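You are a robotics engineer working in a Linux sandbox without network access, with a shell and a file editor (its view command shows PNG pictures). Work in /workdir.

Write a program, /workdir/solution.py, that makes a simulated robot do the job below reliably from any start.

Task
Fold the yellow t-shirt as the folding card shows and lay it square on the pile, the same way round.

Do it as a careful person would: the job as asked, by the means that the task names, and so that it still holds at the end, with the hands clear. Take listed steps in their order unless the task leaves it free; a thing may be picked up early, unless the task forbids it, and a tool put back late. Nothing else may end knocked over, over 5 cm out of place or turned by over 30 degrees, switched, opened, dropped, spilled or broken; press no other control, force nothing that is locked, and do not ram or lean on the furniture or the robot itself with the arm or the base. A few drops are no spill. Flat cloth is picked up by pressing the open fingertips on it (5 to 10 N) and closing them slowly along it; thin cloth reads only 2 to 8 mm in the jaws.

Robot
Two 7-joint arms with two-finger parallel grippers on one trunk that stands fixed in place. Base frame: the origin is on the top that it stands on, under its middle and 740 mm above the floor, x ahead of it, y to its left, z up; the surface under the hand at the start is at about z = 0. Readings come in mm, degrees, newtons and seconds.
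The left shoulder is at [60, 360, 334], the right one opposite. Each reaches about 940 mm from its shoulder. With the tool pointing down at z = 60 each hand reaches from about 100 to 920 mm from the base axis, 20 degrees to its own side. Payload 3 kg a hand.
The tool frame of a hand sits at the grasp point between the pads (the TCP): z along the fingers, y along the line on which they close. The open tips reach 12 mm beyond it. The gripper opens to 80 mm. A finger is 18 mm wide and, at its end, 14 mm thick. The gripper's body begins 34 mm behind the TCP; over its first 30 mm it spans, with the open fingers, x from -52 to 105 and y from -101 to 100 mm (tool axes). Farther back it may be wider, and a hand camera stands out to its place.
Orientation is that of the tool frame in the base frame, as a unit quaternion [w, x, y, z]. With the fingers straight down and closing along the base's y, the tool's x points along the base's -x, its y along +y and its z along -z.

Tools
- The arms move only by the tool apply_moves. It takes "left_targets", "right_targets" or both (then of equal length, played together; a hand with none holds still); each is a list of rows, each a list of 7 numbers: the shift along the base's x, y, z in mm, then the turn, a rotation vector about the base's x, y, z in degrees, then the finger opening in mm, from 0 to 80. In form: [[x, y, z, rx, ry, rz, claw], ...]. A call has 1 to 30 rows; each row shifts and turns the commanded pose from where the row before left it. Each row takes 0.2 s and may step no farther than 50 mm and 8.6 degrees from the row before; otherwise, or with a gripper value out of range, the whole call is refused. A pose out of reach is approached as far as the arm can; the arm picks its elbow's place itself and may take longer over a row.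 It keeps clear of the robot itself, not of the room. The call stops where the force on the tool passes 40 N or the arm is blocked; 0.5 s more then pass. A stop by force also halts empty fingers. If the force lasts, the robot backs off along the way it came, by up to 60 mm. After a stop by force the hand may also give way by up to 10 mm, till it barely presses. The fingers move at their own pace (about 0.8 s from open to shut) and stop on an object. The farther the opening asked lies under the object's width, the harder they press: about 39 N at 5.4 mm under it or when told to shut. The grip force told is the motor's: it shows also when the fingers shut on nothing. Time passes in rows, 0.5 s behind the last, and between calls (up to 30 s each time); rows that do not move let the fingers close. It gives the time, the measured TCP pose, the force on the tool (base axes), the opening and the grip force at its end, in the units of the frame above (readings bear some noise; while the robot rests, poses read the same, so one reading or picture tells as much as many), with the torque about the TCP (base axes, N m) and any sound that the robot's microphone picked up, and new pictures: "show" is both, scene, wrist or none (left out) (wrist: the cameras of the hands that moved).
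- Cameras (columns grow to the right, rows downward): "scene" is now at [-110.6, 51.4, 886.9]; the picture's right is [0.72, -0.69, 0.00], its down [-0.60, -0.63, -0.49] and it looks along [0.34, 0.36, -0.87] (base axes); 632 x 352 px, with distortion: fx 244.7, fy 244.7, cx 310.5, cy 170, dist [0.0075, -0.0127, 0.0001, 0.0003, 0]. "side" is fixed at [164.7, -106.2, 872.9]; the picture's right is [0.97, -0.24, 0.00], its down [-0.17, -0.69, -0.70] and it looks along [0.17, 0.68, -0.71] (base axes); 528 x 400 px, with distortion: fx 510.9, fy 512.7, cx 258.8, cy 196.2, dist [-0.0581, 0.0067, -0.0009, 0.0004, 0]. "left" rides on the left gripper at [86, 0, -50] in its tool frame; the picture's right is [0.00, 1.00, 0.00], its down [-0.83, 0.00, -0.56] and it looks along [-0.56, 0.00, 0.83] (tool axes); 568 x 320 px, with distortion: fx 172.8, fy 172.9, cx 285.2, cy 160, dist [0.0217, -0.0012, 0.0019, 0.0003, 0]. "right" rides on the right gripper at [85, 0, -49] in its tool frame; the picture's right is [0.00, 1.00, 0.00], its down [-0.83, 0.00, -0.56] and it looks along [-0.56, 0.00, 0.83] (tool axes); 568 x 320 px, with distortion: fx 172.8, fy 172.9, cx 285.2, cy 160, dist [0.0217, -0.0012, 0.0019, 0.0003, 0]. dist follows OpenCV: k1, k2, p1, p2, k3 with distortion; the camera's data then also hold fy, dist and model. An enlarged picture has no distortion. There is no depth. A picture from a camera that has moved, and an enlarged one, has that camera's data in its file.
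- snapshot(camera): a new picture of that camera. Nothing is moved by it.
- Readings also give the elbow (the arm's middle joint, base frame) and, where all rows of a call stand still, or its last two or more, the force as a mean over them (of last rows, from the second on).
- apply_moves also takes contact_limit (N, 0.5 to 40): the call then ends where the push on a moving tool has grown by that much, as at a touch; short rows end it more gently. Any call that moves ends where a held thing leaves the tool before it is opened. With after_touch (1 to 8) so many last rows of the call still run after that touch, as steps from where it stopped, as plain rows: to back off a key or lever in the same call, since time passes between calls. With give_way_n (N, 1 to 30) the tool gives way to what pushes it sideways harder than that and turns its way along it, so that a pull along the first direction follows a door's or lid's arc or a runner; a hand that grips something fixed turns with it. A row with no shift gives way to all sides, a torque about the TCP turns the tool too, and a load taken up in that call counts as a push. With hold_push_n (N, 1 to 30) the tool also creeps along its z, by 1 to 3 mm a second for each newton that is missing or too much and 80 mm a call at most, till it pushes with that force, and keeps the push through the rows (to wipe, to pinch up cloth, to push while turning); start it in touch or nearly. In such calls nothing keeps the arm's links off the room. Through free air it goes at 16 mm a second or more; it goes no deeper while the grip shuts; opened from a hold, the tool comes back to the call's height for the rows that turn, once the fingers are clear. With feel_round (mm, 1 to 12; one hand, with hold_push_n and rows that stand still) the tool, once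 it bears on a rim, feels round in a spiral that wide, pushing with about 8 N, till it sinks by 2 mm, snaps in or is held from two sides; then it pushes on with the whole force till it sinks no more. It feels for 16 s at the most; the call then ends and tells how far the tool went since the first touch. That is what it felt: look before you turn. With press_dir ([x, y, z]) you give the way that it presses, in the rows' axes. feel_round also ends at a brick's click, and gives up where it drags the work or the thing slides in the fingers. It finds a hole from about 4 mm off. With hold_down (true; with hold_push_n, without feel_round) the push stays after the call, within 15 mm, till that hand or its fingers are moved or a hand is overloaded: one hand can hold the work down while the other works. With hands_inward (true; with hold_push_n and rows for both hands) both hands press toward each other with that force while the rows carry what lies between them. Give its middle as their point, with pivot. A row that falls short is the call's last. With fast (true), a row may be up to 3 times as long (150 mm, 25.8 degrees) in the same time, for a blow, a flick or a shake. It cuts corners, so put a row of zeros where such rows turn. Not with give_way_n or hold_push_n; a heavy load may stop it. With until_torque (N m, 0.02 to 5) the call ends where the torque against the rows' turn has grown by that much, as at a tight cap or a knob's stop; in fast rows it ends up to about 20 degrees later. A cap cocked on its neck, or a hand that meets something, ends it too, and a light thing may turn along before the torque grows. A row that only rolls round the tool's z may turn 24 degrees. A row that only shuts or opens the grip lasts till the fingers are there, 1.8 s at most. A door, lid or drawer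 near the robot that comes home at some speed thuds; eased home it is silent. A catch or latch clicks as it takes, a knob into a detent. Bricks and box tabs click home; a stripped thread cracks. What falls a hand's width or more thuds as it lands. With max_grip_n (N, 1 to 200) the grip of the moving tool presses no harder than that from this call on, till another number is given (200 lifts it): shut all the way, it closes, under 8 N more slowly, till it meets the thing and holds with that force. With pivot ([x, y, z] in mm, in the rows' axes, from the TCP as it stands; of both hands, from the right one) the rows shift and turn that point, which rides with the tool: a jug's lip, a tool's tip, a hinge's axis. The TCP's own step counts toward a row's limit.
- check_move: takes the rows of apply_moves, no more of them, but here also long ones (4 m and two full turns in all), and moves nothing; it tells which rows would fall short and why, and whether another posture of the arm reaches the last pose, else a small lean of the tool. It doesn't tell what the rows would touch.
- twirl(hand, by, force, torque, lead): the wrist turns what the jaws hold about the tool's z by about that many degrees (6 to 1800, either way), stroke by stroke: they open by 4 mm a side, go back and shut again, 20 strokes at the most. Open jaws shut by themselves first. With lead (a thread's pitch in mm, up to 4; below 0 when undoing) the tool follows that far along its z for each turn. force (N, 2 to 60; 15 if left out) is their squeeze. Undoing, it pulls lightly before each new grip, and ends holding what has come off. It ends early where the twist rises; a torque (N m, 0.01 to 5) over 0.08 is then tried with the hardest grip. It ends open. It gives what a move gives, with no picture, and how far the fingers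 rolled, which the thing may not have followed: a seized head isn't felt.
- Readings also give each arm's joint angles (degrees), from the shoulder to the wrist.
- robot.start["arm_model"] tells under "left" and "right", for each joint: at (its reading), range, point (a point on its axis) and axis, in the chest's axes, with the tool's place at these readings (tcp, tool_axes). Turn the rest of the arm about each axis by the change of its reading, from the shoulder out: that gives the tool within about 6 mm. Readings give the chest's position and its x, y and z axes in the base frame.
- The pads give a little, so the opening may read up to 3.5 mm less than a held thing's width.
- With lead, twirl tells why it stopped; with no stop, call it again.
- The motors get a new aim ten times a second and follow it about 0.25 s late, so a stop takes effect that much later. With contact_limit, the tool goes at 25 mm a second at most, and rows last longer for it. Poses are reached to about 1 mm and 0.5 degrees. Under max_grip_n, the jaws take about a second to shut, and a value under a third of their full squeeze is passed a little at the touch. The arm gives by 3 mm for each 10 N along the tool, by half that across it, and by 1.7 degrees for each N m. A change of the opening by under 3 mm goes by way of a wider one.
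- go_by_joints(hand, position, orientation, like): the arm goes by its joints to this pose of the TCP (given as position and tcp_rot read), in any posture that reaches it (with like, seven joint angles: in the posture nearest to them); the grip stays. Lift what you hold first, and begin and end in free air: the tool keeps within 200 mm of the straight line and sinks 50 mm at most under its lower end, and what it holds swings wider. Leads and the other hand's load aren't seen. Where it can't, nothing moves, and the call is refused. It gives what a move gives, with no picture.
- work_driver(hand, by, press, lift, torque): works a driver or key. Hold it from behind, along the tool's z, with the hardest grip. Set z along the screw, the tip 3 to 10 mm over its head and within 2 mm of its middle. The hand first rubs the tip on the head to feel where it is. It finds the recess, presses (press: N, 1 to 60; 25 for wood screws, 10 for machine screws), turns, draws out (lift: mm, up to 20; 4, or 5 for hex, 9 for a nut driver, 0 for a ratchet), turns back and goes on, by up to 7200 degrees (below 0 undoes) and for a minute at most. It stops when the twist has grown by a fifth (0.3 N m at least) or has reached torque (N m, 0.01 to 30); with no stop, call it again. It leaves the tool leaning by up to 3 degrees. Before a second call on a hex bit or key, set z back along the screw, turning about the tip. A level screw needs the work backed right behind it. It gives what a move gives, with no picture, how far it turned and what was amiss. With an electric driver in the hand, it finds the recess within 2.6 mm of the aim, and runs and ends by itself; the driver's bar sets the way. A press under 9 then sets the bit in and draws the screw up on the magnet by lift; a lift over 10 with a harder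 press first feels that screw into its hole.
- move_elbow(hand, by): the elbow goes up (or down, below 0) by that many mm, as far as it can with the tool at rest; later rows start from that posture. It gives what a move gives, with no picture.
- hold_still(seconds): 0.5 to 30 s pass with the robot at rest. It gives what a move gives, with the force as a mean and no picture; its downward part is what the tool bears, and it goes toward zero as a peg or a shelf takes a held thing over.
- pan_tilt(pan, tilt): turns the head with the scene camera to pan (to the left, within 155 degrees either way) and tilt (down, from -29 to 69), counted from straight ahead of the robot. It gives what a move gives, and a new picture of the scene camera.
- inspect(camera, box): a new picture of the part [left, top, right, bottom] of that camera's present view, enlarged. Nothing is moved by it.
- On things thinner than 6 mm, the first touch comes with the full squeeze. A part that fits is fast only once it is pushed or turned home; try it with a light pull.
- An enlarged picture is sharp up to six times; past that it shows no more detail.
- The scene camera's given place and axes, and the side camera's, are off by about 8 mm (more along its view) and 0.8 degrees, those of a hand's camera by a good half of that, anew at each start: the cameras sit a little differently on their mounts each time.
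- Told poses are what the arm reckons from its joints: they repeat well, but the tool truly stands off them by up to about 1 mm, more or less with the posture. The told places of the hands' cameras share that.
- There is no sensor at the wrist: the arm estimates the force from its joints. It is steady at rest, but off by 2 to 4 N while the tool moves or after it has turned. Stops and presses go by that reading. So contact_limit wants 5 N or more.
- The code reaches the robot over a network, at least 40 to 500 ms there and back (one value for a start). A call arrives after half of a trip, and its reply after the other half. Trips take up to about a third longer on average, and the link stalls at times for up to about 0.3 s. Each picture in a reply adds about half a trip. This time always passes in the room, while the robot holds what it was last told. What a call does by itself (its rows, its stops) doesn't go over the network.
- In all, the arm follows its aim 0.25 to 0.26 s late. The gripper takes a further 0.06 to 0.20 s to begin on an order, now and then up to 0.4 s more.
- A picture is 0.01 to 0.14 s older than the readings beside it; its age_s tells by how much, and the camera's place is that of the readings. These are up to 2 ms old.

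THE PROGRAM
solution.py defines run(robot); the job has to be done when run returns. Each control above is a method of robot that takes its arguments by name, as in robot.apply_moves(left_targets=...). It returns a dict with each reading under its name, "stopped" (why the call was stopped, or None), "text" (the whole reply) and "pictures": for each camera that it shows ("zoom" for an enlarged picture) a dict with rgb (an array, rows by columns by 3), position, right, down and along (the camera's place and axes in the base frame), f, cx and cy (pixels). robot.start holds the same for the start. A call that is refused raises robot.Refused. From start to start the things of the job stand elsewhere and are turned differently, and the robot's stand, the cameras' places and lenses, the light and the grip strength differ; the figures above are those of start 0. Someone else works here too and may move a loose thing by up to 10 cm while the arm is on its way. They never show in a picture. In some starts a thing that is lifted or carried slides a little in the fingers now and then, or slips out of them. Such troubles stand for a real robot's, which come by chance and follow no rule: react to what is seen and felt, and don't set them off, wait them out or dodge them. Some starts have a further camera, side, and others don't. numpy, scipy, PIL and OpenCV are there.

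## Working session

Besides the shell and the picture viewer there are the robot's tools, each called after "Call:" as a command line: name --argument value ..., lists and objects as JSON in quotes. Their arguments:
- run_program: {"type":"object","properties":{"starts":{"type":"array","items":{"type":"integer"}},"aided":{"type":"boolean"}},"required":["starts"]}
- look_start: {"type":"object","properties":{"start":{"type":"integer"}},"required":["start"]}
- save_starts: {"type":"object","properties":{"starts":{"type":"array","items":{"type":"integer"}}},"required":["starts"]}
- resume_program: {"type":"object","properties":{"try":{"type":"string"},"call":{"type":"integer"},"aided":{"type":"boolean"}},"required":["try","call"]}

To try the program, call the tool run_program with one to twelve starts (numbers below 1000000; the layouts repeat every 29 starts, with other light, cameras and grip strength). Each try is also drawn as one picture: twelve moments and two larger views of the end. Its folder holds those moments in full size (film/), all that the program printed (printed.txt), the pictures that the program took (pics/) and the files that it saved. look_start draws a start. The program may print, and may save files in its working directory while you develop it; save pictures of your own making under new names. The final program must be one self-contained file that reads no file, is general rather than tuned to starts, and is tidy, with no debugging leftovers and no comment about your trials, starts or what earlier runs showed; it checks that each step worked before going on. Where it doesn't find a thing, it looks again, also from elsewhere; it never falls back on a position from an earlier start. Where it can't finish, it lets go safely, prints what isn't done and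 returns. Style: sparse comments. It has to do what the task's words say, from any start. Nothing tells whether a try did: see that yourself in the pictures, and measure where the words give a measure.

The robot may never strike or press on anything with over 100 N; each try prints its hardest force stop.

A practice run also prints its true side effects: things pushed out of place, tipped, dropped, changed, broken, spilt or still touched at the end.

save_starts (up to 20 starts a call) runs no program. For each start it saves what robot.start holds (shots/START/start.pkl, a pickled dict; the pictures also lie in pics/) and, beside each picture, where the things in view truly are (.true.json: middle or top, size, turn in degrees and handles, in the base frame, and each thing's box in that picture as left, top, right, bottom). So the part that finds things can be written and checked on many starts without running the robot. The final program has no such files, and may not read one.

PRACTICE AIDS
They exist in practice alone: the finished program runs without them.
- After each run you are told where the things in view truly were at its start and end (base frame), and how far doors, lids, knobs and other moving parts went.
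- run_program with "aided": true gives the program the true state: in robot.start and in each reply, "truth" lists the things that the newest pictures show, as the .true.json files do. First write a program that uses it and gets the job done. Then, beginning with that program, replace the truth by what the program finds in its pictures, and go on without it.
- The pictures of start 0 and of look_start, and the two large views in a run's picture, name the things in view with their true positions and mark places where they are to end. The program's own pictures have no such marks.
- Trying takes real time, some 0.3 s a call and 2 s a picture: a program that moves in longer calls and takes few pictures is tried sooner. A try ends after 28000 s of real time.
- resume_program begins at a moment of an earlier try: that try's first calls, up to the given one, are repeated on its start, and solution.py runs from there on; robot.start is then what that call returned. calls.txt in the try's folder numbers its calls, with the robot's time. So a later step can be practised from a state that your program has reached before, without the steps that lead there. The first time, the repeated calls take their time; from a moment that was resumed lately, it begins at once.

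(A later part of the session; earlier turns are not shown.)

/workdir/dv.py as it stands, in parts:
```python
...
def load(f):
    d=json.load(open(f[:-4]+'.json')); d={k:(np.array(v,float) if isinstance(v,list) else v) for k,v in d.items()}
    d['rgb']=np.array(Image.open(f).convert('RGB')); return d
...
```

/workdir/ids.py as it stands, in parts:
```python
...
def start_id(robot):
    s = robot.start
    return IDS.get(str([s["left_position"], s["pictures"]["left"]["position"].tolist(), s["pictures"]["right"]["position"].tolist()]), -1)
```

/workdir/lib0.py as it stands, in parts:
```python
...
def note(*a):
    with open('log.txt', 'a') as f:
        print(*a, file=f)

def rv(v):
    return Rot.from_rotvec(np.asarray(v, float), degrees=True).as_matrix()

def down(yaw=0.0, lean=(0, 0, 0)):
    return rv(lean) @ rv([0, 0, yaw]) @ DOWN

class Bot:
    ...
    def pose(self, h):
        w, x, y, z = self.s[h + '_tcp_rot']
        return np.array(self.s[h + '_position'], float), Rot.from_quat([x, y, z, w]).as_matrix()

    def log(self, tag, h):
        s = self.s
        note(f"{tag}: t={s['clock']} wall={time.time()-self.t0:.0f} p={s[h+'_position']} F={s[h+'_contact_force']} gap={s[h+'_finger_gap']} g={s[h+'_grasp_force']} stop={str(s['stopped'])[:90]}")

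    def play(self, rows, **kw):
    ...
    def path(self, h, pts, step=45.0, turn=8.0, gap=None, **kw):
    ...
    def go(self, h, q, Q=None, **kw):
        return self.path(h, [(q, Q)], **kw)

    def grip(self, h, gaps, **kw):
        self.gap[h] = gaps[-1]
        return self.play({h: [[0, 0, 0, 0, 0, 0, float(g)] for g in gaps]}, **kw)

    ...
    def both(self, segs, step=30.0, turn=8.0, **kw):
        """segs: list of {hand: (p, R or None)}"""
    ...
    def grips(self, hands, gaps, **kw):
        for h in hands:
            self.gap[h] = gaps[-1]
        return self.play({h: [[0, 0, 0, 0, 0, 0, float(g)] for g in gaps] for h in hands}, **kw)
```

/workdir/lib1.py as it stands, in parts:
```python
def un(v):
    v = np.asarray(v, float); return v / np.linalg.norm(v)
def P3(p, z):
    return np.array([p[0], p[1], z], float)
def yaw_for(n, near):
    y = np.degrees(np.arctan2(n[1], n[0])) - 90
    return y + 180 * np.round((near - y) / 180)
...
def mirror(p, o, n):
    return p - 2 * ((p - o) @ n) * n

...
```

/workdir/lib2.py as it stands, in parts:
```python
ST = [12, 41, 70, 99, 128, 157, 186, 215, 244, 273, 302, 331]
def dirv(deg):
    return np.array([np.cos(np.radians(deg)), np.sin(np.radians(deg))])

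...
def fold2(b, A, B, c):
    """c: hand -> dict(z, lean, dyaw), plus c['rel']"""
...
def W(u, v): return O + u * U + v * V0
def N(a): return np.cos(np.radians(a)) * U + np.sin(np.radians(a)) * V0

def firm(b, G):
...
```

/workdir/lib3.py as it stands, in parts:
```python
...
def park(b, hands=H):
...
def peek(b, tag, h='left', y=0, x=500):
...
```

```bash
cd /workdir; cat e8.py e10.py; cat dv.py vz.py vv.py lg.sh
```

```text
O = np.array([205., -16]); U = dirv(4.1); V0 = dirv(94.1)
def W(u, v): return O + u * U + v * V0
def N(a): return np.cos(np.radians(a)) * U + np.sin(np.radians(a)) * V0

def firm(b, G):
    for k in range(3):
        A = pinch2(b, G)
        if all(b.s[h + '_finger_gap'] > 1.2 for h in G): return A
        b.grips(list(G), [36, 36])
        b.both([{h: (P3(A[h], 80), None) for h in G}])
        for h in G: G[h]['depth'] += 4; G[h]['gap'] += 4
    return A

def hemflip(b, mode, path, lean):
    G = {}
    for h in H:
        if mode == 'hem': G[h] = dict(e=W(0, 150 * S[h]), n=-U, yaw=yaw_for(U, -90 * S[h]), depth=30, gap=34)
        else: G[h] = dict(e=W(16, 166 * S[h]), n=V0 * S[h], yaw=yaw_for(V0, 0), depth=30, gap=34)
    A = firm(b, G)
    half = np.linalg.norm(A['left'] - A['right']) / 2 - 1
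    P = lambda x, z, l=0: {h: ([x, S[h] * half, z], down(-90 * S[h] if mode == 'hem' else 0, [0, l, 0])) for h in H}
    pts = {'hang': [P(240, 60), P(300, 250), P(300, 450), P(200, 455), P(210, 410), P(360, 290, lean / 2), P(520, 150, lean), P(620, 60, lean)],
           'touch': [P(240, 60), P(200, 200), P(190, 380), P(200, 400), P(360, 290, lean / 2), P(520, 150, lean), P(620, 60, lean)],
           'peel': [P(240, 60), P(200, 250), P(200, 300), P(400, 300, lean / 2), P(560, 200, lean), P(620, 60, lean)]}[path]
    b.both(pts[:4], step=35)
    b.r.snapshot(camera='scene')
    b.both(pts[4:], step=25)
    b.grips(H, [60, 60])

def sideflip(b, tilt, fold):
    G = {'left': dict(e=W(16, 166), n=V0, yaw=yaw_for(V0, 0), depth=30, gap=34), 'right': dict(e=W(346, 252), n=V0, yaw=yaw_for(V0, 0), depth=36, gap=40)}
    A = firm(b, G)
    v = {h: (A[h] - O) @ V0 for h in H}; u = {h: (A[h] - O) @ U for h in H}
    def P(y, z, l, t=0):
        d = v['right'] - v['left']; L = np.hypot(d, u['right'] - u['left']) - 2
        dz = min(d * (1 - t), z - 20)
        dx = np.sqrt(L ** 2 - dz ** 2)
        return {'left': ([200, y, z - dz], down(0, [l, 0, 0])), 'right': ([200 + dx, y, z], down(0, [l, 0, 0]))}
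    b.both([P(150, 110, 0), P(100, 300, 10, tilt), P(150, 500, 25, tilt), P(215, 500, 30, tilt)], step=35)
    b.r.snapshot(camera='scene')
    b.both([P(210, 455, 30, tilt), P(60, 330, 25, tilt), P(-120, 170, 10, tilt)], step=25)
    d = v['right'] - v['left']; du = u['right'] - u['left']
    Q = lambda yl, zl, yr, zr, l: {'left': ([200, yl, zl], down(0, [l / 2, 0, 0])), 'right': ([200 + du, yr, zr], down(0, [l, 0, 0]))}
    if fold:
        b.both([Q(-120, 70, -120, 150, 0), Q(-90, 50, -50, 90, 0), Q(-70, 26, 10, 30, 0)], step=25)
    else:
        b.both([Q(-150, 36, -150 - d, 55, 35)], step=25)
    b.grips(H, [60, 60])

def topflip(b, v, yaw, slack):
    ut = np.interp(v, [66, 140, 252], [440, 411, 346])
    G = {h: dict(e=W(ut, v * S[h]), n=N(30 * S[h]), yaw=yaw_for(N(30 * S[h]), -60 * S[h]), depth=28, gap=32) for h in H}
    A = firm(b, G)
    half = np.linalg.norm(A['left'] - A['right']) / 2; d = ut - 376
    P = lambda x, z, sl, y, l=0: {h: ([x, S[h] * (half - sl / 2), z], down(-y * S[h], [0, -l, 0])) for h in H}
    b.both([P(565, 45, 10, 60), P(560, 100, slack, 60), P(580, 250, slack, yaw), P(640, 410 + d, slack, yaw), P(665, 410 + d, slack, yaw)], step=30)
    b.r.snapshot(camera='scene')
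    b.both([P(660, 375 + d, slack / 2, yaw), P(560, 280, 6, 120), P(420, 160, 3, 120, 15), P(340, 100, 2, 120, 35), P(290 - d, 65, 2, 120, 45)], step=25)
    b.grips(H, [60, 60])

def run(robot):
    b = Bot(robot)
    i = ST.index(start_id(robot))
    f, a = [(hemflip, ('hem', 'hang', 20)), (hemflip, ('hem', 'touch', 20)), (hemflip, ('side', 'peel', 20)), (hemflip, ('side', 'hang', 20)),
            (sideflip, (0, 0)), (sideflip, (1, 0)), (sideflip, (.5, 1)),
            (topflip, (175, 120, 4)), (topflip, (175, 120, 120)), (topflip, (175, 60, 120)), (topflip, (200, 130, 160)), (topflip, (155, 120, 30))][i]
    note(f.__name__, a)
    f(b, *a)
    view2(b, 'flipped')

def run(robot):
    global O, U, V0
    b = Bot(robot)
    i = ST.index(start_id(robot))
    park(b)
    c = [dict(f='sh', t='side', d=40), dict(f='sh', t='side', d=55), dict(f='sh', t='crease', d=40), dict(f='sh', t='crease', d=55), dict(f='sh', t='corner', d=55), dict(f='sh', t='side', d=28),
         dict(f='hem', t='side', d=40), dict(f='hem', t='side', d=55), dict(f='hem', t='crease', d=40), dict(f='hem', t='crease', d=55), dict(f='hem', t='collar', d=50), dict(f='hem', t='corner', d=55)][i]
    note(c)
    t = sides(b)
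    oc = np.array(t['own_corners'])[:, :2]; neck = np.array(t['neck'][:2])
    U = dirv(4.1); V0 = dirv(94.1); L = 428; O = neck - U * L
    if c['f'] == 'hem':
        G = {h: dict(e=W(0, S[h] * 76), n=-U, yaw=yaw_for(U, -90 * S[h]), depth=36, gap=44) for h in H}
        A = firm(b, G)
        cc = {h: dict(z=55, lean=25, dyaw=0) for h in A}; cc['rel'] = 'plain'
        fold2(b, A, {h: mirror(A[h], O + U * (L / 2 - 3), U) for h in A}, cc)
    else:
        G = {h: dict(e=W(L, S[h] * 76), n=U, yaw=yaw_for(U, -90 * S[h]), depth=36, gap=44) for h in H}
        A = firm(b, G)
        cc = {h: dict(z=62, lean=[25, 35][i % 2], dyaw=0) for h in A}; cc['rel'] = 'plain'
        fold2(b, A, {h: mirror(A[h], O + U * (L / 2 + 6), U) for h in A}, cc)
    park(b)
    t = peek(b, 'halved')
    P = outline(b, 'left'); u = (P - O) @ U; v = (P - O) @ V0
    u0, u1, v0, v1 = *np.percentile(u, [1, 99]), *np.percentile(v, [1, 99]); um, vm = (u0 + u1) / 2, (v0 + v1) / 2
    note('box', round(u1 - u0), round(v1 - v0))
    flip = c['f'] == 'hem'
    cu = u0 if flip else u1; cn = -U if flip else U
    e, n = {'side': (W(um, v0 if flip else v1), -V0 if flip else V0), 'crease': (W(cu, vm), cn), 'collar': (W(u1, vm), U), 'corner': (W(cu, v1), un(cn + V0))}[c['t']]
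    yaw = yaw_for(n, -45)
    A = firm(b, {'left': dict(e=e, n=n, yaw=yaw, depth=c['d'], gap=c['d'] + 10, lean=8, z=34)})['left']
    b.r.inspect(camera='left', box=[185, 120, 385, 275])
    ext = np.linalg.norm(e - W(um, vm)); pc = np.array([342., 416]); ang = np.degrees(np.arctan2(n[1], n[0]))
    if not flip:
        # drag, leading edge raised
        goal = {'side': 78, 'crease': -12, 'corner': 28}[c['t']]; D = dirv(goal); dy = goal - ang
        end = pc + D * (ext - c['d'] * .8)
        b.path('left', [(P3(A + n * 10, 90), down(yaw)), (P3(end - D * 170, 150), down(yaw + dy))], step=20)
        b.r.snapshot(camera='scene')
        b.path('left', [(P3(end - D * 40, 120), None), (P3(end, 80), None)], step=15)
    else:
        goal = {'side': 78, 'crease': -12, 'collar': -12, 'corner': 28}[c['t']]; D = dirv(goal); dy = (goal + 180 - ang + 180) % 360 - 180
        if yaw + dy > 100: dy -= 360
        if yaw + dy < -200: dy += 360
        end = pc + D * (ext - c['d'] * .8); hgt = 2 * ext - c['d'] * .8 + 54; ax = np.array([-D[1], D[0], 0])
        b.path('left', [(P3(A - n * 20, 90), down(yaw)), (P3(A - n * ext, hgt - 20), None), (P3(pc * .6 + A * .4, hgt + 40), down(yaw + dy / 2)), (P3(pc - D * (ext - 10), hgt + 20), down(yaw + dy))], step=25)
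        b.r.snapshot(camera='scene')
        b.path('left', [(P3(pc - D * (ext - 15), hgt - 15), None), (P3(pc, hgt / 2 + 65), down(yaw + dy, ax * 10)), (P3(end, 105), down(yaw + dy, ax * (15 if c['t'] == 'side' else 30)))], step=18)
    b.grip('left', [80, 80])
    b.go('left', b.pose('left')[0] + [0, 0, 70])
    t = peek(b, 'placed', 'left', y=400, x=440)
import json, glob, numpy as np, cv2
from PIL import Image
def load(f):
    d=json.load(open(f[:-4]+'.json')); d={k:(np.array(v,float) if isinstance(v,list) else v) for k,v in d.items()}
    d['rgb']=np.array(Image.open(f).convert('RGB')); return d
def project(p,P):
    q=np.asarray(P,float)-p['position']
    z=q@p['along']; z=np.where(z>1,z,np.nan); x=q@p['right']/z; y=q@p['down']/z
    if 'dist' in p:
        k1,k2,p1,p2,k3=p['dist']; r2=x*x+y*y; r2=np.where(r2<5,r2,np.nan); s=1+k1*r2+k2*r2**2+k3*r2**3
        x,y=x*s+2*p1*x*y+p2*(r2+2*x*x), y*s+p1*(r2+2*y*y)+2*p2*x*y
    return np.stack([p['cx']+p['f']*x,p['cy']+p.get('fy',p['f'])*y],-1)
def top(p,x0,x1,y0,y1,z=2,res=1.0,grid=50):
    xs=np.arange(x1,x0,-res); ys=np.arange(y1,y0,-res)
    X,Y=np.meshgrid(xs,ys,indexing='ij')
    uv=np.nan_to_num(project(p,np.stack([X,Y,np.full_like(X,z)],-1)),nan=-10).astype(np.float32)
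    im=cv2.remap(p['rgb'],uv[...,0],uv[...,1],cv2.INTER_CUBIC)
    if grid:
        for x in range(int(np.ceil(x0/grid))*grid,int(x1),grid):
            for y in range(int(np.ceil(y0/grid))*grid,int(y1),grid):
                cv2.circle(im,(int((y1-y)/res),int((x1-x)/res)),1,(0,255,255),-1)
            if x%100==0: cv2.putText(im,str(x),(0,int((x1-x)/res)+4),0,0.35,(255,255,255))
        for y in range(int(np.ceil(y0/100))*100,int(y1),100): cv2.putText(im,str(y),(int((y1-y)/res)-10,10),0,0.35,(255,255,255))
    return im
def sheet(ims,out,cols=3,w=None,labels=None):
    if w: ims=[cv2.resize(i,(w,int(i.shape[0]*w/i.shape[1])),interpolation=cv2.INTER_AREA) for i in ims]
    H=max(i.shape[0] for i in ims); W=max(i.shape[1] for i in ims); rows=-(-len(ims)//cols)
    S=np.zeros((H*rows,W*min(cols,len(ims)),3),np.uint8)
    for k,i in enumerate(ims):
        i=np.ascontiguousarray(i).copy()
        if labels: cv2.putText(i,str(labels[k]),(4,i.shape[0]-6),0,0.45,(0,255,0),1)
        S[k//cols*H:k//cols*H+i.shape[0],k%cols*W:k%cols*W+i.shape[1]]=i
    Image.fromarray(S).save(out)
import sys
from dv import *
def runs(run):
    return sorted(glob.glob(f'runs/{run}_start*'),key=lambda d:int(d.split('start')[1]))
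def views(d):
    out=[]
    for f in sorted(glob.glob(d+'/pics/*zoom.png')):
        p=load(f)
        if p['along'][2]<-0.97 and p['position'][2]>300: out.append(p)
    return out
if __name__=='__main__':
    ims=[];lab=[]
    box=eval(sys.argv[4]) if len(sys.argv)>4 else (170,690,-270,270,2.1)
    for d in runs(sys.argv[1]):
        v=views(d)
        for k in map(int,sys.argv[2].split(',')):
            ims.append(top(v[k],*box[:4],res=box[4],z=8,grid=0) if k<len(v) else np.zeros((9,9,3),np.uint8)); lab.append(d.split('start')[1]+':%d'%k)
    sheet(ims,'pics/s.png',int(sys.argv[3]) if len(sys.argv)>3 else 6,labels=lab)
import sys
from vz import *
# usage: vv.py RUN 'k:cx,cy,half,z;...' cols px
ims=[];lab=[]
for d in runs(sys.argv[1]):
    v=views(d)
    for spec in sys.argv[2].split(';'):
        k,r=spec.split(':'); k=int(k); cx,cy,hf,z=map(float,r.split(','))
        ims.append(top(v[k],cx-hf,cx+hf,cy-hf,cy+hf,res=2*hf/int(sys.argv[4]),z=z,grid=0) if -len(v)<=k<len(v) else np.zeros((9,9,3),np.uint8)); lab.append(d.split('start')[1]+':%d'%k)
sheet(ims,'pics/s.png',int(sys.argv[3]),labels=lab)
for d in $(ls -d runs/$1_start* | sort -t t -k3 -n); do echo "== ${d#*start}"; cut -c1-${2:-260} $d/log.txt; tail -n 3 $d/printed.txt | cut -c1-300; done
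```

```bash
cd /workdir; cat lay.py; python3 - <<'E'
import pickle, json
s=pickle.load(open('shots/12/start.pkl','rb'))
print([k for k in s])
print(s['arm_model']['left'])
import glob
print(glob.glob('shots/12/*'), glob.glob('shots/12/pics/*'))
for f in glob.glob('shots/12/pics/*scene.true.json'): print(open(f).read()[:3000])
E
```

```text
from dv import *
ims=[];lab=[]
res=5.0
def px(x,y): return (int((1000-y)/res),int((850-x)/res))
names={}
for s in range(29):
    th={}
    for f in glob.glob(f'shots/{s}/pics/*.true.json'):
        for t in json.load(open(f))['things']: th[t['name']+str(t['centre'])]=t
    im=np.full((190,320,3),60,np.uint8)
    for c,col in (((60,360),(255,255,255)),((60,-360),(0,255,255))):
        cv2.circle(im,px(*c),int(800/res),col,1); cv2.circle(im,px(*c),int(80/res),col,-1)
    for t in th.values():
        names[t['name']]=names.get(t['name'],0)+1
        if 'own_corners' in t: P=np.array(t['own_corners'])[:,:2]; P=np.array([P[0],P[1],P[2],t['neck'][:2],P[3]]); col=(230,200,0)
        elif 'size' in t:
            a=np.radians(t['yaw']); R=np.array([[np.cos(a),-np.sin(a)],[np.sin(a),np.cos(a)]])
            P=np.array(t['centre'][:2])+(np.array([[1,1],[1,-1],[-1,-1],[-1,1]])*np.array(t['size'][:2])/2)@R.T
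            col=(220,40,40) if 'red' in t['name'] else (40,40,220) if 'blue' in t['name'] else (200,200,200)
        else: continue
        cv2.polylines(im,[np.array([px(*p) for p in P],np.int32)],True,col,1)
    ims.append(im); lab.append(s)
sheet(ims,'pics/s.png',6,labels=lab); print(names)
['stopped', 'text', 'clock', 'left_position', 'left_tcp_rot', 'left_contact_force', 'left_wrist_torque', 'left_finger_gap', 'left_grasp_force', 'left_joint angles', 'left_elbow', 'right_position', 'right_tcp_rot', 'right_contact_force', 'right_wrist_torque', 'right_finger_gap', 'right_grasp_force', 'right_joint angles', 'right_elbow', 'chest position', 'chest axes', 'pictures', 'arm_model']
{'at': [4.82, -5.41, 4.16, 123.46, 0.44, 61.94, 8.75], 'range': [[-164.0, 164.0], [-99.0, 99.0], [-164.0, 164.0], [6.0, 174.0], [-164.0, 164.0], [-33.0, 179.0], [-209.0, 119.0]], 'point': [[60.0, 360.0, 0.0], [60.0, 360.0, 0.0], [30.3, 362.5, 314.6], [111.5, 349.7, 322.4], [484.6, 291.6, 214.5], [484.6, 291.6, 214.5], [571.6, 278.2, 107.5]], 'axis': [[0.0, 0.0, -1.0], [0.0841, 0.9965, 0.0], [0.0939, -0.0079, -0.9956], [0.1557, 0.9878, 0.0068], [-0.8722, 0.1343, 0.4704], [0.1522, 0.9884, 0.0], [0.0, 0.0, 1.0]], 'slides': [False, False, False, False, False, False, False], 'tcp': [571.6, 278.2, 7.5], 'tool_axes': [[-1.0, 0.0001, 0.0], [0.0001, 1.0, 0.0], [0.0, 0.0, -1.0]]}
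['shots/12/start.pkl', 'shots/12/pics'] ['shots/12/pics/000_scene.png', 'shots/12/pics/000_left.json', 'shots/12/pics/000_left.png', 'shots/12/pics/000_side.true.json', 'shots/12/pics/000_scene.json', 'shots/12/pics/000_scene.true.json', 'shots/12/pics/000_right.true.json', 'shots/12/pics/000_right.png', 'shots/12/pics/000_left.true.json', 'shots/12/pics/000_side.json', 'shots/12/pics/000_right.json', 'shots/12/pics/000_side.png']
{"time_s": 0.0, "things": [{"name": "yellow t-shirt", "centre": [436.0, 0.0, 2.0], "corners": [[193.0, 150.0, 2.0], [217.0, -182.0, 2.0], [568.0, -243.0, 3.0], [533.0, 260.0, 3.0]], "top_z": 8.0, "own_corners": [[193.0, 150.0, 2.0], [217.0, -182.0, 2.0], [568.0, -243.0, 3.0], [533.0, 260.0, 3.0]], "lies_open": 1.0, "neck": [639.0, 15.0, 2.0], "box": [281, 111, 493, 303]}, {"name": "folding card", "centre": [642.0, 457.0, 107.0], "size": [320.0, 163.0, 213.0], "yaw": -88.0, "tilt": 0, "foot_top_z": [0.0, 213.0], "box": [36, 176, 237, 326]}, {"name": "leaflet", "centre": [689.0, -500.0, 133.0], "size": [420.0, 193.0, 265.0], "yaw": -90.0, "tilt": 0, "foot_top_z": [0.0, 265.0], "box": [367, 12, 520, 96]}, {"name": "small wire guard", "centre": [350.0, -410.0, 77.0], "size": [187.0, 187.0, 30.0], "yaw": -90.0, "tilt": 0, "foot_top_z": [62.0, 92.0], "box": [488, 83, 561, 163]}, {"name": "folded red t-shirt", "centre": [342.0, 416.0, 31.0], "size": [189.0, 229.0, 21.0], "yaw": -102.0, "tilt": 0, "foot_top_z": [21.0, 42.0], "box": [191, 297, 268, 353]}, {"name": "black thumb nut", "centre": [436.0, -496.0, 70.0], "size": [21.0, 21.0, 12.0], "yaw": -90.0, "tilt": 0, "foot_top_z": [64.0, 76.0], "box": [517, 75, 528, 85]}, {"name": "spinner nut", "centre": [350.0, -410.0, 61.0], "size": [23.0, 23.0, 16.0], "yaw": -90.0, "tilt": 0, "foot_top_z": [53.0, 69.0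], "box": [518, 120, 529, 128]}, {"name": "folded blue t-shirt", "centre": [351.0, 415.0, 10.0], "size": [189.0, 229.0, 21.0], "yaw": -105.0, "tilt": 0, "foot_top_z": [-2.0, 22.0], "box": [191, 300, 236, 352]}, {"name": "cracked propeller", "centre": [350.0, -410.0, 40.0], "size": [150.0, 150.0, 26.0], "yaw": -70.0, "tilt": 0, "foot_top_z": [27.0, 53.0], "box": [491, 102, 552, 152]}, {"name": "exhaust fan", "centre": [350.0, -410.0, 37.0], "size": [210.0, 210.0, 73.0], "yaw": -90.0, "tilt": 0, "foot_top_z": [0.0, 73.0], "box": [464, 75, 584, 181]}, {"name": "black thumb nut", "centre": [264.0, -324.0, 70.0], "size": [21.0, 21.0, 12.0], "yaw": -90.0, "tilt": 0, "foot_top_z": [64.0, 76.0], "box": [524, 160, 535, 170]}]}
```

View /workdir/start0/pics/000_scene.png

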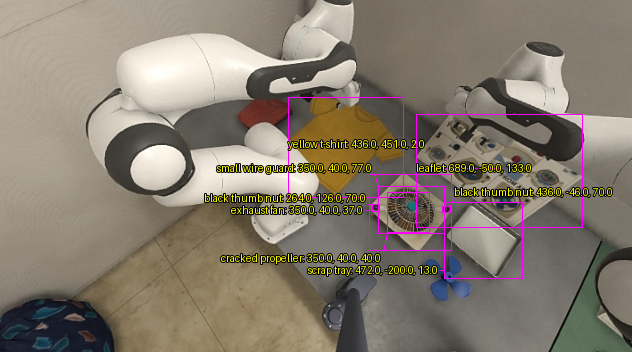

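```bash
cd /workdir; python3 lay.py; python3 - <<'E'
import glob,json
for s in range(29):
    th={}
    for f in glob.glob(f'shots/{s}/pics/*.true.json'):
        for t in json.load(open(f))['things']: th[t['name']]=t
    def g(n):
        t=th.get(n); return (t['centre'][:2],t.get('yaw')) if t else None
    print(s, g('yellow t-shirt')[0], 'pile',g('folded red t-shirt'),'card',g('folding card'),'fan',g('exhaust fan'),'leaf',g('leaflet'))
E
```

```text
{'yellow t-shirt': 29, 'leaflet': 27, 'black thumb nut': 53, 'small wire guard': 29, 'spinner nut': 15, 'cracked propeller': 29, 'exhaust fan': 29, 'scrap tray': 4, 'folded red t-shirt': 23, 'folded blue t-shirt': 22, 'folding card': 27}
0 [436.0, 451.0] pile None card None fan ([350.0, 40.0], -90.0) leaf ([689.0, -50.0], -90.0)
1 [436.0, 301.0] pile ([249.0, 595.0], -64.0) card ([657.0, 755.0], -91.0) fan ([350.0, -110.0], -90.0) leaf ([689.0, -200.0], -90.0)
2 [436.0, 1.0] pile ([343.0, 393.0], -120.0) card ([676.0, 372.0], -86.0) fan ([350.0, -410.0], -90.0) leaf ([689.0, -500.0], -90.0)
3 [436.0, -100.0] pile ([273.0, 223.0], -96.0) card ([657.0, 332.0], -94.0) fan ([350.0, -510.0], -90.0) leaf ([689.0, -600.0], -90.0)
4 [436.0, 100.0] pile ([292.0, 453.0], -64.0) card ([662.0, 548.0], -88.0) fan ([350.0, -310.0], -90.0) leaf ([689.0, -400.0], -90.0)
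5 [436.0, 0.0] pile None card ([672.0, 443.0], -90.0) fan ([350.0, -410.0], -90.0) leaf ([689.0, -500.0], -90.0)
6 [436.0, 201.0] pile ([250.0, 525.0], -88.0) card ([651.0, 646.0], -93.0) fan ([350.0, -210.0], -90.0) leaf ([689.0, -300.0], -90.0)
7 [402.0, 426.0] pile None card None fan ([300.0, 40.0], -90.0) leaf ([639.0, -50.0], -90.0)
8 [436.0, 0.0] pile ([422.0, 392.0], -78.0) card ([684.0, 407.0], -92.0) fan ([350.0, -410.0], -90.0) leaf ([689.0, -500.0], -90.0)
9 [436.0, 300.0] pile ([209.0, 610.0], -78.0) card ([665.0, 731.0], -99.0) fan ([350.0, -110.0], -90.0) leaf ([689.0, -200.0], -90.0)
10 [436.0, 0.0] pile ([335.0, 371.0], -100.0) card ([664.0, 400.0], -98.0) fan ([350.0, -410.0], -90.0) leaf ([689.0, -500.0], -90.0)
11 [436.0, 1.0] pile ([347.0, 392.0], -94.0) card ([665.0, 418.0], -89.0) fan ([350.0, -410.0], -90.0) leaf ([689.0, -500.0], -90.0)
12 [436.0, 0.0] pile ([342.0, 416.0], -102.0) card ([642.0, 457.0], -88.0) fan ([350.0, -410.0], -90.0) leaf ([689.0, -500.0], -90.0)
13 [436.0, 0.0] pile ([351.0, 371.0], -88.0) card ([668.0, 418.0], -96.0) fan ([350.0, -410.0], -90.0) leaf ([689.0, -500.0], -90.0)
14 [436.0, 200.0] pile ([241.0, 547.0], -85.0) card ([689.0, 535.0], -90.0) fan ([350.0, -210.0], -90.0) leaf None
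15 [436.0, 1.0] pile ([386.0, 389.0], -69.0) card ([682.0, 401.0], -92.0) fan ([350.0, -410.0], -90.0) leaf ([689.0, -500.0], -90.0)
16 [436.0, 1.0] pile ([340.0, 373.0], -72.0) card ([645.0, 439.0], -87.0) fan ([350.0, -410.0], -90.0) leaf ([689.0, -500.0], -90.0)
17 [436.0, -99.0] pile None card ([627.0, 349.0], -85.0) fan ([350.0, -510.0], -90.0) leaf ([689.0, -600.0], -90.0)
18 [436.0, 201.0] pile ([258.0, 563.0], -89.0) card ([657.0, 605.0], -86.0) fan ([350.0, -210.0], -90.0) leaf ([689.0, -300.0], -90.0)
19 [436.0, 201.0] pile ([214.0, 555.0], -90.0) card ([652.0, 621.0], -87.0) fan ([350.0, -210.0], -90.0) leaf ([689.0, -300.0], -90.0)
20 [436.0, 200.0] pile ([223.0, 565.0], -96.0) card ([656.0, 625.0], -85.0) fan ([350.0, -210.0], -90.0) leaf ([689.0, -300.0], -90.0)
21 [436.0, 300.0] pile ([260.0, 601.0], -119.0) card ([649.0, 738.0], -94.0) fan ([350.0, -110.0], -90.0) leaf ([689.0, -200.0], -90.0)
22 [436.0, 0.0] pile ([341.0, 397.0], -67.0) card ([652.0, 431.0], -81.0) fan ([350.0, -410.0], -90.0) leaf ([689.0, -500.0], -90.0)
23 [436.0, 1.0] pile ([346.0, 415.0], -72.0) card ([668.0, 447.0], -96.0) fan ([350.0, -410.0], -90.0) leaf ([689.0, -500.0], -90.0)
24 [436.0, 0.0] pile None card ([600.0, 441.0], -87.0) fan ([350.0, -410.0], -90.0) leaf ([689.0, -500.0], -90.0)
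25 [436.0, 100.0] pile ([298.0, 484.0], -116.0) card ([586.0, 550.0], -91.0) fan ([350.0, -310.0], -90.0) leaf ([689.0, -400.0], -90.0)
26 [436.0, -99.0] pile None card ([638.0, 337.0], -95.0) fan ([350.0, -510.0], -90.0) leaf ([689.0, -600.0], -90.0)
27 [452.0, 175.0] pile ([263.0, 511.0], -95.0) card ([630.0, 644.0], -99.0) fan ([350.0, -210.0], -90.0) leaf None
28 [436.0, 201.0] pile ([263.0, 551.0], -118.0) card ([676.0, 598.0], -85.0) fan ([350.0, -210.0], -90.0) leaf ([689.0, -300.0], -90.0)
```

View /workdir/pics/s.png

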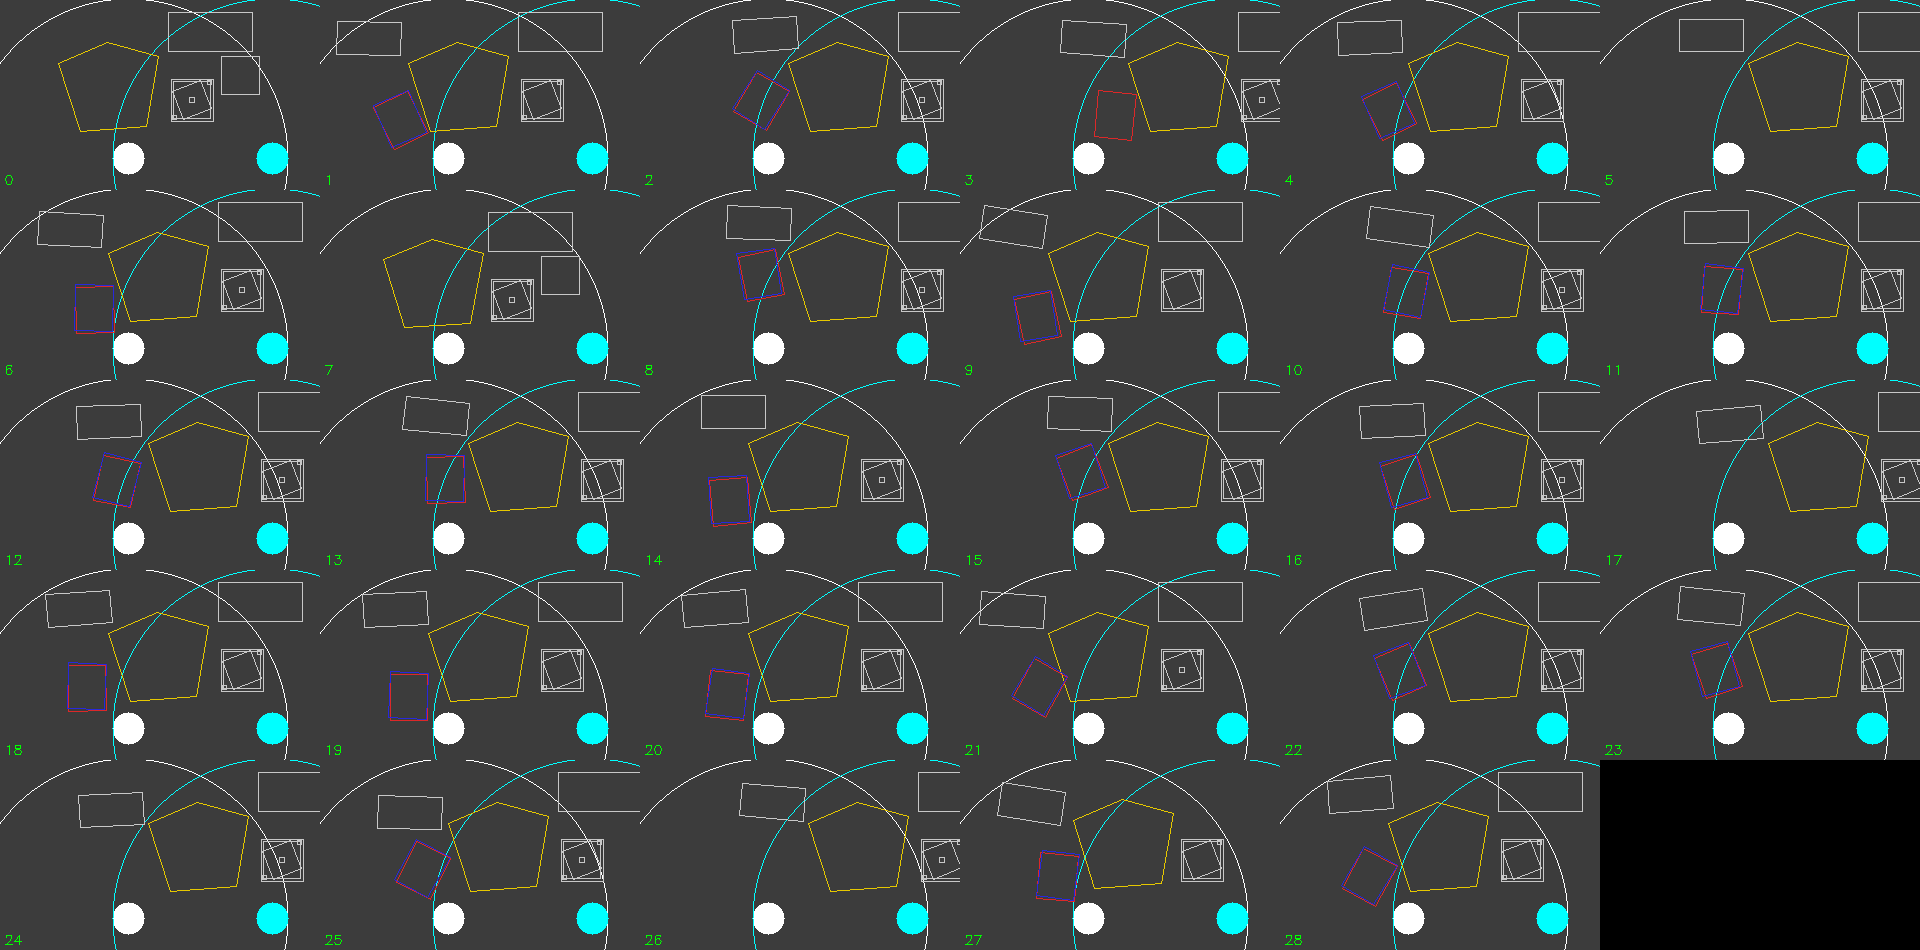

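```bash
cd /workdir; cat > e11.py <<'E'

def cross(a, b): return a[0] * b[1] - a[1] * b[0]

def topflip(b, lane, xn=300):
    v = 175; slack = 120; ut = 391
    G = {h: dict(e=W(ut, v * S[h]), n=N(30 * S[h]), yaw=yaw_for(N(30 * S[h]), -60 * S[h]), depth=30, gap=34) for h in H}
    A = firm(b, G)
    half = np.linalg.norm(A['left'] - A['right']) / 2; d = xn - 245
    P = lambda x, z, sl, y, l=0, f=1: {h: ([x, lane * f + S[h] * (half - sl / 2), z], down(-y * S[h], [0, -l, 0])) for h in H}
    b.both([P(565, 45, 10, 60, 0, 0), P(560, 100, slack, 60, 0, 0), P(580, 250, slack, 60), P(640 + d, 425, slack, 60), P(665 + d, 425, slack, 60)], step=30)
    b.both([P(660 + d, 390, slack / 2, 60), P(560 + d, 280, 6, 120), P(420 + d, 160, 3, 120, 15), P(340 + d, 100, 2, 120, 35), P(275 + d, 65, 2, 120, 45)], step=25)
    b.grips(H, [60, 60])
    b.both([{h: (b.pose(h)[0] + [-5, 0, 60], None) for h in H}, {h: (b.pose(h)[0] + [60, 0, 160], down(-90 * S[h])) for h in H}])

def frame(t):
    oc = np.array(t['own_corners'])[:, :2]; neck = np.array(t['neck'][:2])
    O = (oc[0] + oc[1]) / 2; U = un(neck - O); V = np.array([U[1], -U[0]])
    return O, U, V, oc, neck

def sides2(b, t, lane):
    O, U, V0, oc, neck = frame(t)
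    for side in ('right', 'left'):
        V = V0 * S[side]; hs = np.sign(cross(U, V))
        tip = np.array(t['own_corners'][3 if side == 'left' else 2][:2])
        A = firm(b, {side: dict(e=tip, n=V, yaw=yaw_for(V, 0), depth=36, gap=40)})
        fold2(b, A, {side: mirror(A[side], O + 90 * V, V)}, {side: dict(z=55, lean=40, dyaw=0), 'rel': 'plain', 'k': .7})
        t = peek(b, side + ' sleeve', side, lane, 570)
        i = 0 if side == 'left' else 1
        k = np.array(t['own_corners'][i][:2])
        n = -.5 * U + .866 * V; dyaw = -40 * hs
        A = firm(b, {side: dict(e=k + U * 3, n=n, yaw=yaw_for(n, -dyaw / 2), depth=36, gap=40)})
        goal = mirror(O + 166 * V + A[side] - k, O + 89 * V, V)
        fold2(b, A, {side: goal}, {side: dict(z=45, lean=32, dyaw=dyaw), 'rel': 'plain', 'k': .6})
        t = peek(b, side + ' hem', side, lane, 570)
        park(b, [side])
    return t, U, V0

def box(b, U, V, z=10):
    P = outline(b, 'left', z); u = P @ U; v = P @ V
    r = *np.percentile(u, [.5, 99.5]), *np.percentile(v, [.5, 99.5])
    note('box', round(r[1] - r[0]), round(r[3] - r[2]), np.round((r[0] + r[1]) / 2 * U + (r[2] + r[3]) / 2 * V))
    return r

def outline(b, h, z):
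    p = b.r.inspect(camera=h, box=[170, 25, 400, 225])['pictures']['zoom']
    im = p['rgb'].astype(float); m = (im[..., 0] > 1.7 * im[..., 2] + 10) & (im[..., 1] > .55 * im[..., 0]) & (im[..., 0] > 50)
    import cv2
    n, lab, st, _ = cv2.connectedComponentsWithStats(m.astype(np.uint8)); m = lab == 1 + np.argmax(st[1:, 4])
    v, u = np.nonzero(m)
    d = np.outer((u - p['cx']) / p['f'], p['right']) + np.outer((v - p['cy']) / p['f'], p['down']) + p['along']
    return (p['position'] + d * ((z - p['position'][2]) / d[:, 2:3]))[:, :2]

def arc(b, A, D, pts, rel=70):
    R0 = {h: b.pose(h)[1] for h in A}; ax = np.array([-D[1], D[0], 0])
    b.both([{h: (P3(A[h] + D * s, z), rv(ax * l) @ R0[h]) for h in A} for s, z, l in pts], step=22)
    b.grips(list(A), [rel, rel])
    b.both([{h: (b.pose(h)[0] + [*(D * 20), 50], None) for h in A}], step=25)

PARK = {'left': [450, 340, 380], 'right': [450, -340, 380]}
def run(robot):
    b = Bot(robot)
    i = ST.index(start_id(robot)); lane = 42
    c = [dict(f='sh'), dict(f='sh'), dict(f='store', h=205), dict(f='store', h=225), dict(f='store', h=205), dict(f='store', h=225),
         dict(f='open', d=45), dict(f='open', d=55), dict(f='open', d=65), dict(f='crease', d=40), dict(f='crease', d=50), dict(f='crease', d=50)][i]
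    c['lift'] = [150, 115][i % 2]; c['push'] = [3, 6, 10][i % 3]
    note(c)
    park(b)
    topflip(b, lane, 285)
    park(b)
    t = peek(b, 'flipped', 'left', lane, 570); park(b)
    t, U, V = sides2(b, t, lane)
    neck = np.array(t['neck'][:2])
    peek(b, 'strip', 'left', lane, 570)
    u0, u1, v0, v1 = box(b, U, V); vm = (v0 + v1) / 2; un_ = neck @ U
    Q = lambda u, v: u * U + (vm + v) * V
    park(b)
    def both_edge(u, n, depth, gap, **kw):
        return firm(b, {h: dict(e=Q(u, S[h] * 76), n=n, yaw=yaw_for(U, -90 * S[h]), depth=depth, gap=gap, **kw) for h in H})
    if c['f'] == 'sh':
        A = both_edge(un_, U, 36, 44)
        cc = {h: dict(z=62, lean=30, dyaw=0) for h in A}; cc['rel'] = 'plain'
        fold2(b, A, {h: mirror(A[h], Q(un_ - 238, 0), U) for h in A}, cc)
    elif c['f'] == 'store':
        A = both_edge(un_, U, 36, 44); hh = c['h']
        arc(b, A, -U, [(10, 60, 0), (10, 140, 0), (0, hh, 0), (40, hh, 5), (110, hh - 35, 15), (170, 120, 25), (205, 62, 30)])
    else:
        A = both_edge(u0 + 3, -U, 36, 44)
        cc = {h: dict(z=55, lean=25, dyaw=0) for h in A}; cc['rel'] = 'plain'
        fold2(b, A, {h: mirror(A[h], Q((u0 + un_) / 2 - (4 if c['f'] == 'open' else 12), 0), U) for h in A}, cc)
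        park(b)
        peek(b, 'hemmed', 'left', lane, 500)
        u0, u1, v0, v1 = box(b, U, V, 20); vm = (v0 + v1) / 2
        park(b)
        if c['f'] == 'open':
            A = both_edge(un_, U, c['d'], c['d'] + 8, lean=6, z=30)
            arc(b, A, -U, [(10, 60, 0), (30, 140, 0), (30, 215, 0), (10, 235, 0), (20, 215, 0), (110, 175, 15), (170, 120, 25), (205, 65, 30)], 80)
        else:
            A = both_edge(u0, -U, c['d'], c['d'] + 10, lean=8, z=34)
            arc(b, A, U, [(0, 70, 0), (20, 150, 0), (10, 225, 0), (-20, 240, 0), (0, 215, 0), (80, 175, 10), (150, 115, 20), (185, 60, 25)], 80)
    park(b)
    peek(b, 'halved', 'left', lane, 570)
    u0, u1, v0, v1 = box(b, U, V, 20); vm = (v0 + v1) / 2
    yaw = yaw_for(V, 0)
    A = firm(b, {'left': dict(e=(u0 + u1) / 2 * U + v1 * V, n=V, yaw=yaw, depth=55, gap=65, lean=8, z=34)})['left']
    pc = np.array([342., 416]); D = dirv(78); dy = 78 - np.degrees(np.arctan2(V[1], V[0])); end = pc + D * 72; L = c['lift']
    b.path('left', [(P3(A + V * 10, 80), down(yaw)), (P3(pc - D * 170 + [20, 0], L), down(yaw + 15)), (P3(pc - D * 60, L), down(yaw + dy))], step=20)
    b.r.snapshot(camera='scene')
    b.path('left', [(P3(end - D * 30, L * .5 + 45), None), (P3(end, 80), None)], step=15)
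    b.grip('left', [80, 80])
    b.go('left', b.pose('left')[0] + [0, 0, 70])
    F = dirv(-12)
    peek(b, 'placed', 'left', y=400, x=440)
    u0, u1, v0, v1 = box(b, F, D, 60); m = (u0 + u1) / 2 * F + (v0 + v1) / 2 * D
    for k, row in enumerate(([4, 0, 0, 0, 0, 0, 80], [0, 0, 0, 0, 0, 3, 80])):
        b.path('left', [(P3(m, 160), down(-12)), (P3(m, 85), None)])
        b.grip('left', [80] * 6, hold_push_n=c['push']); b.log('pressed', 'left')
        b.play({'left': [row] * 5 + [[0] * 6 + [80]]}, hold_push_n=c['push']); b.log('slid', 'left')
        b.go('left', b.pose('left')[0] + [0, 0, 70])
        peek(b, 'nudged', 'left', y=400, x=440)
        u0, u1, v0, v1 = box(b, F, D, 60); m = (u0 + u1) / 2 * F + (v0 + v1) / 2 * D
E
cat lib0.py ids.py lib1.py lib2.py lib3.py e11.py > solution.py; python3 -c "import solution"
```

```text
(no output)
```

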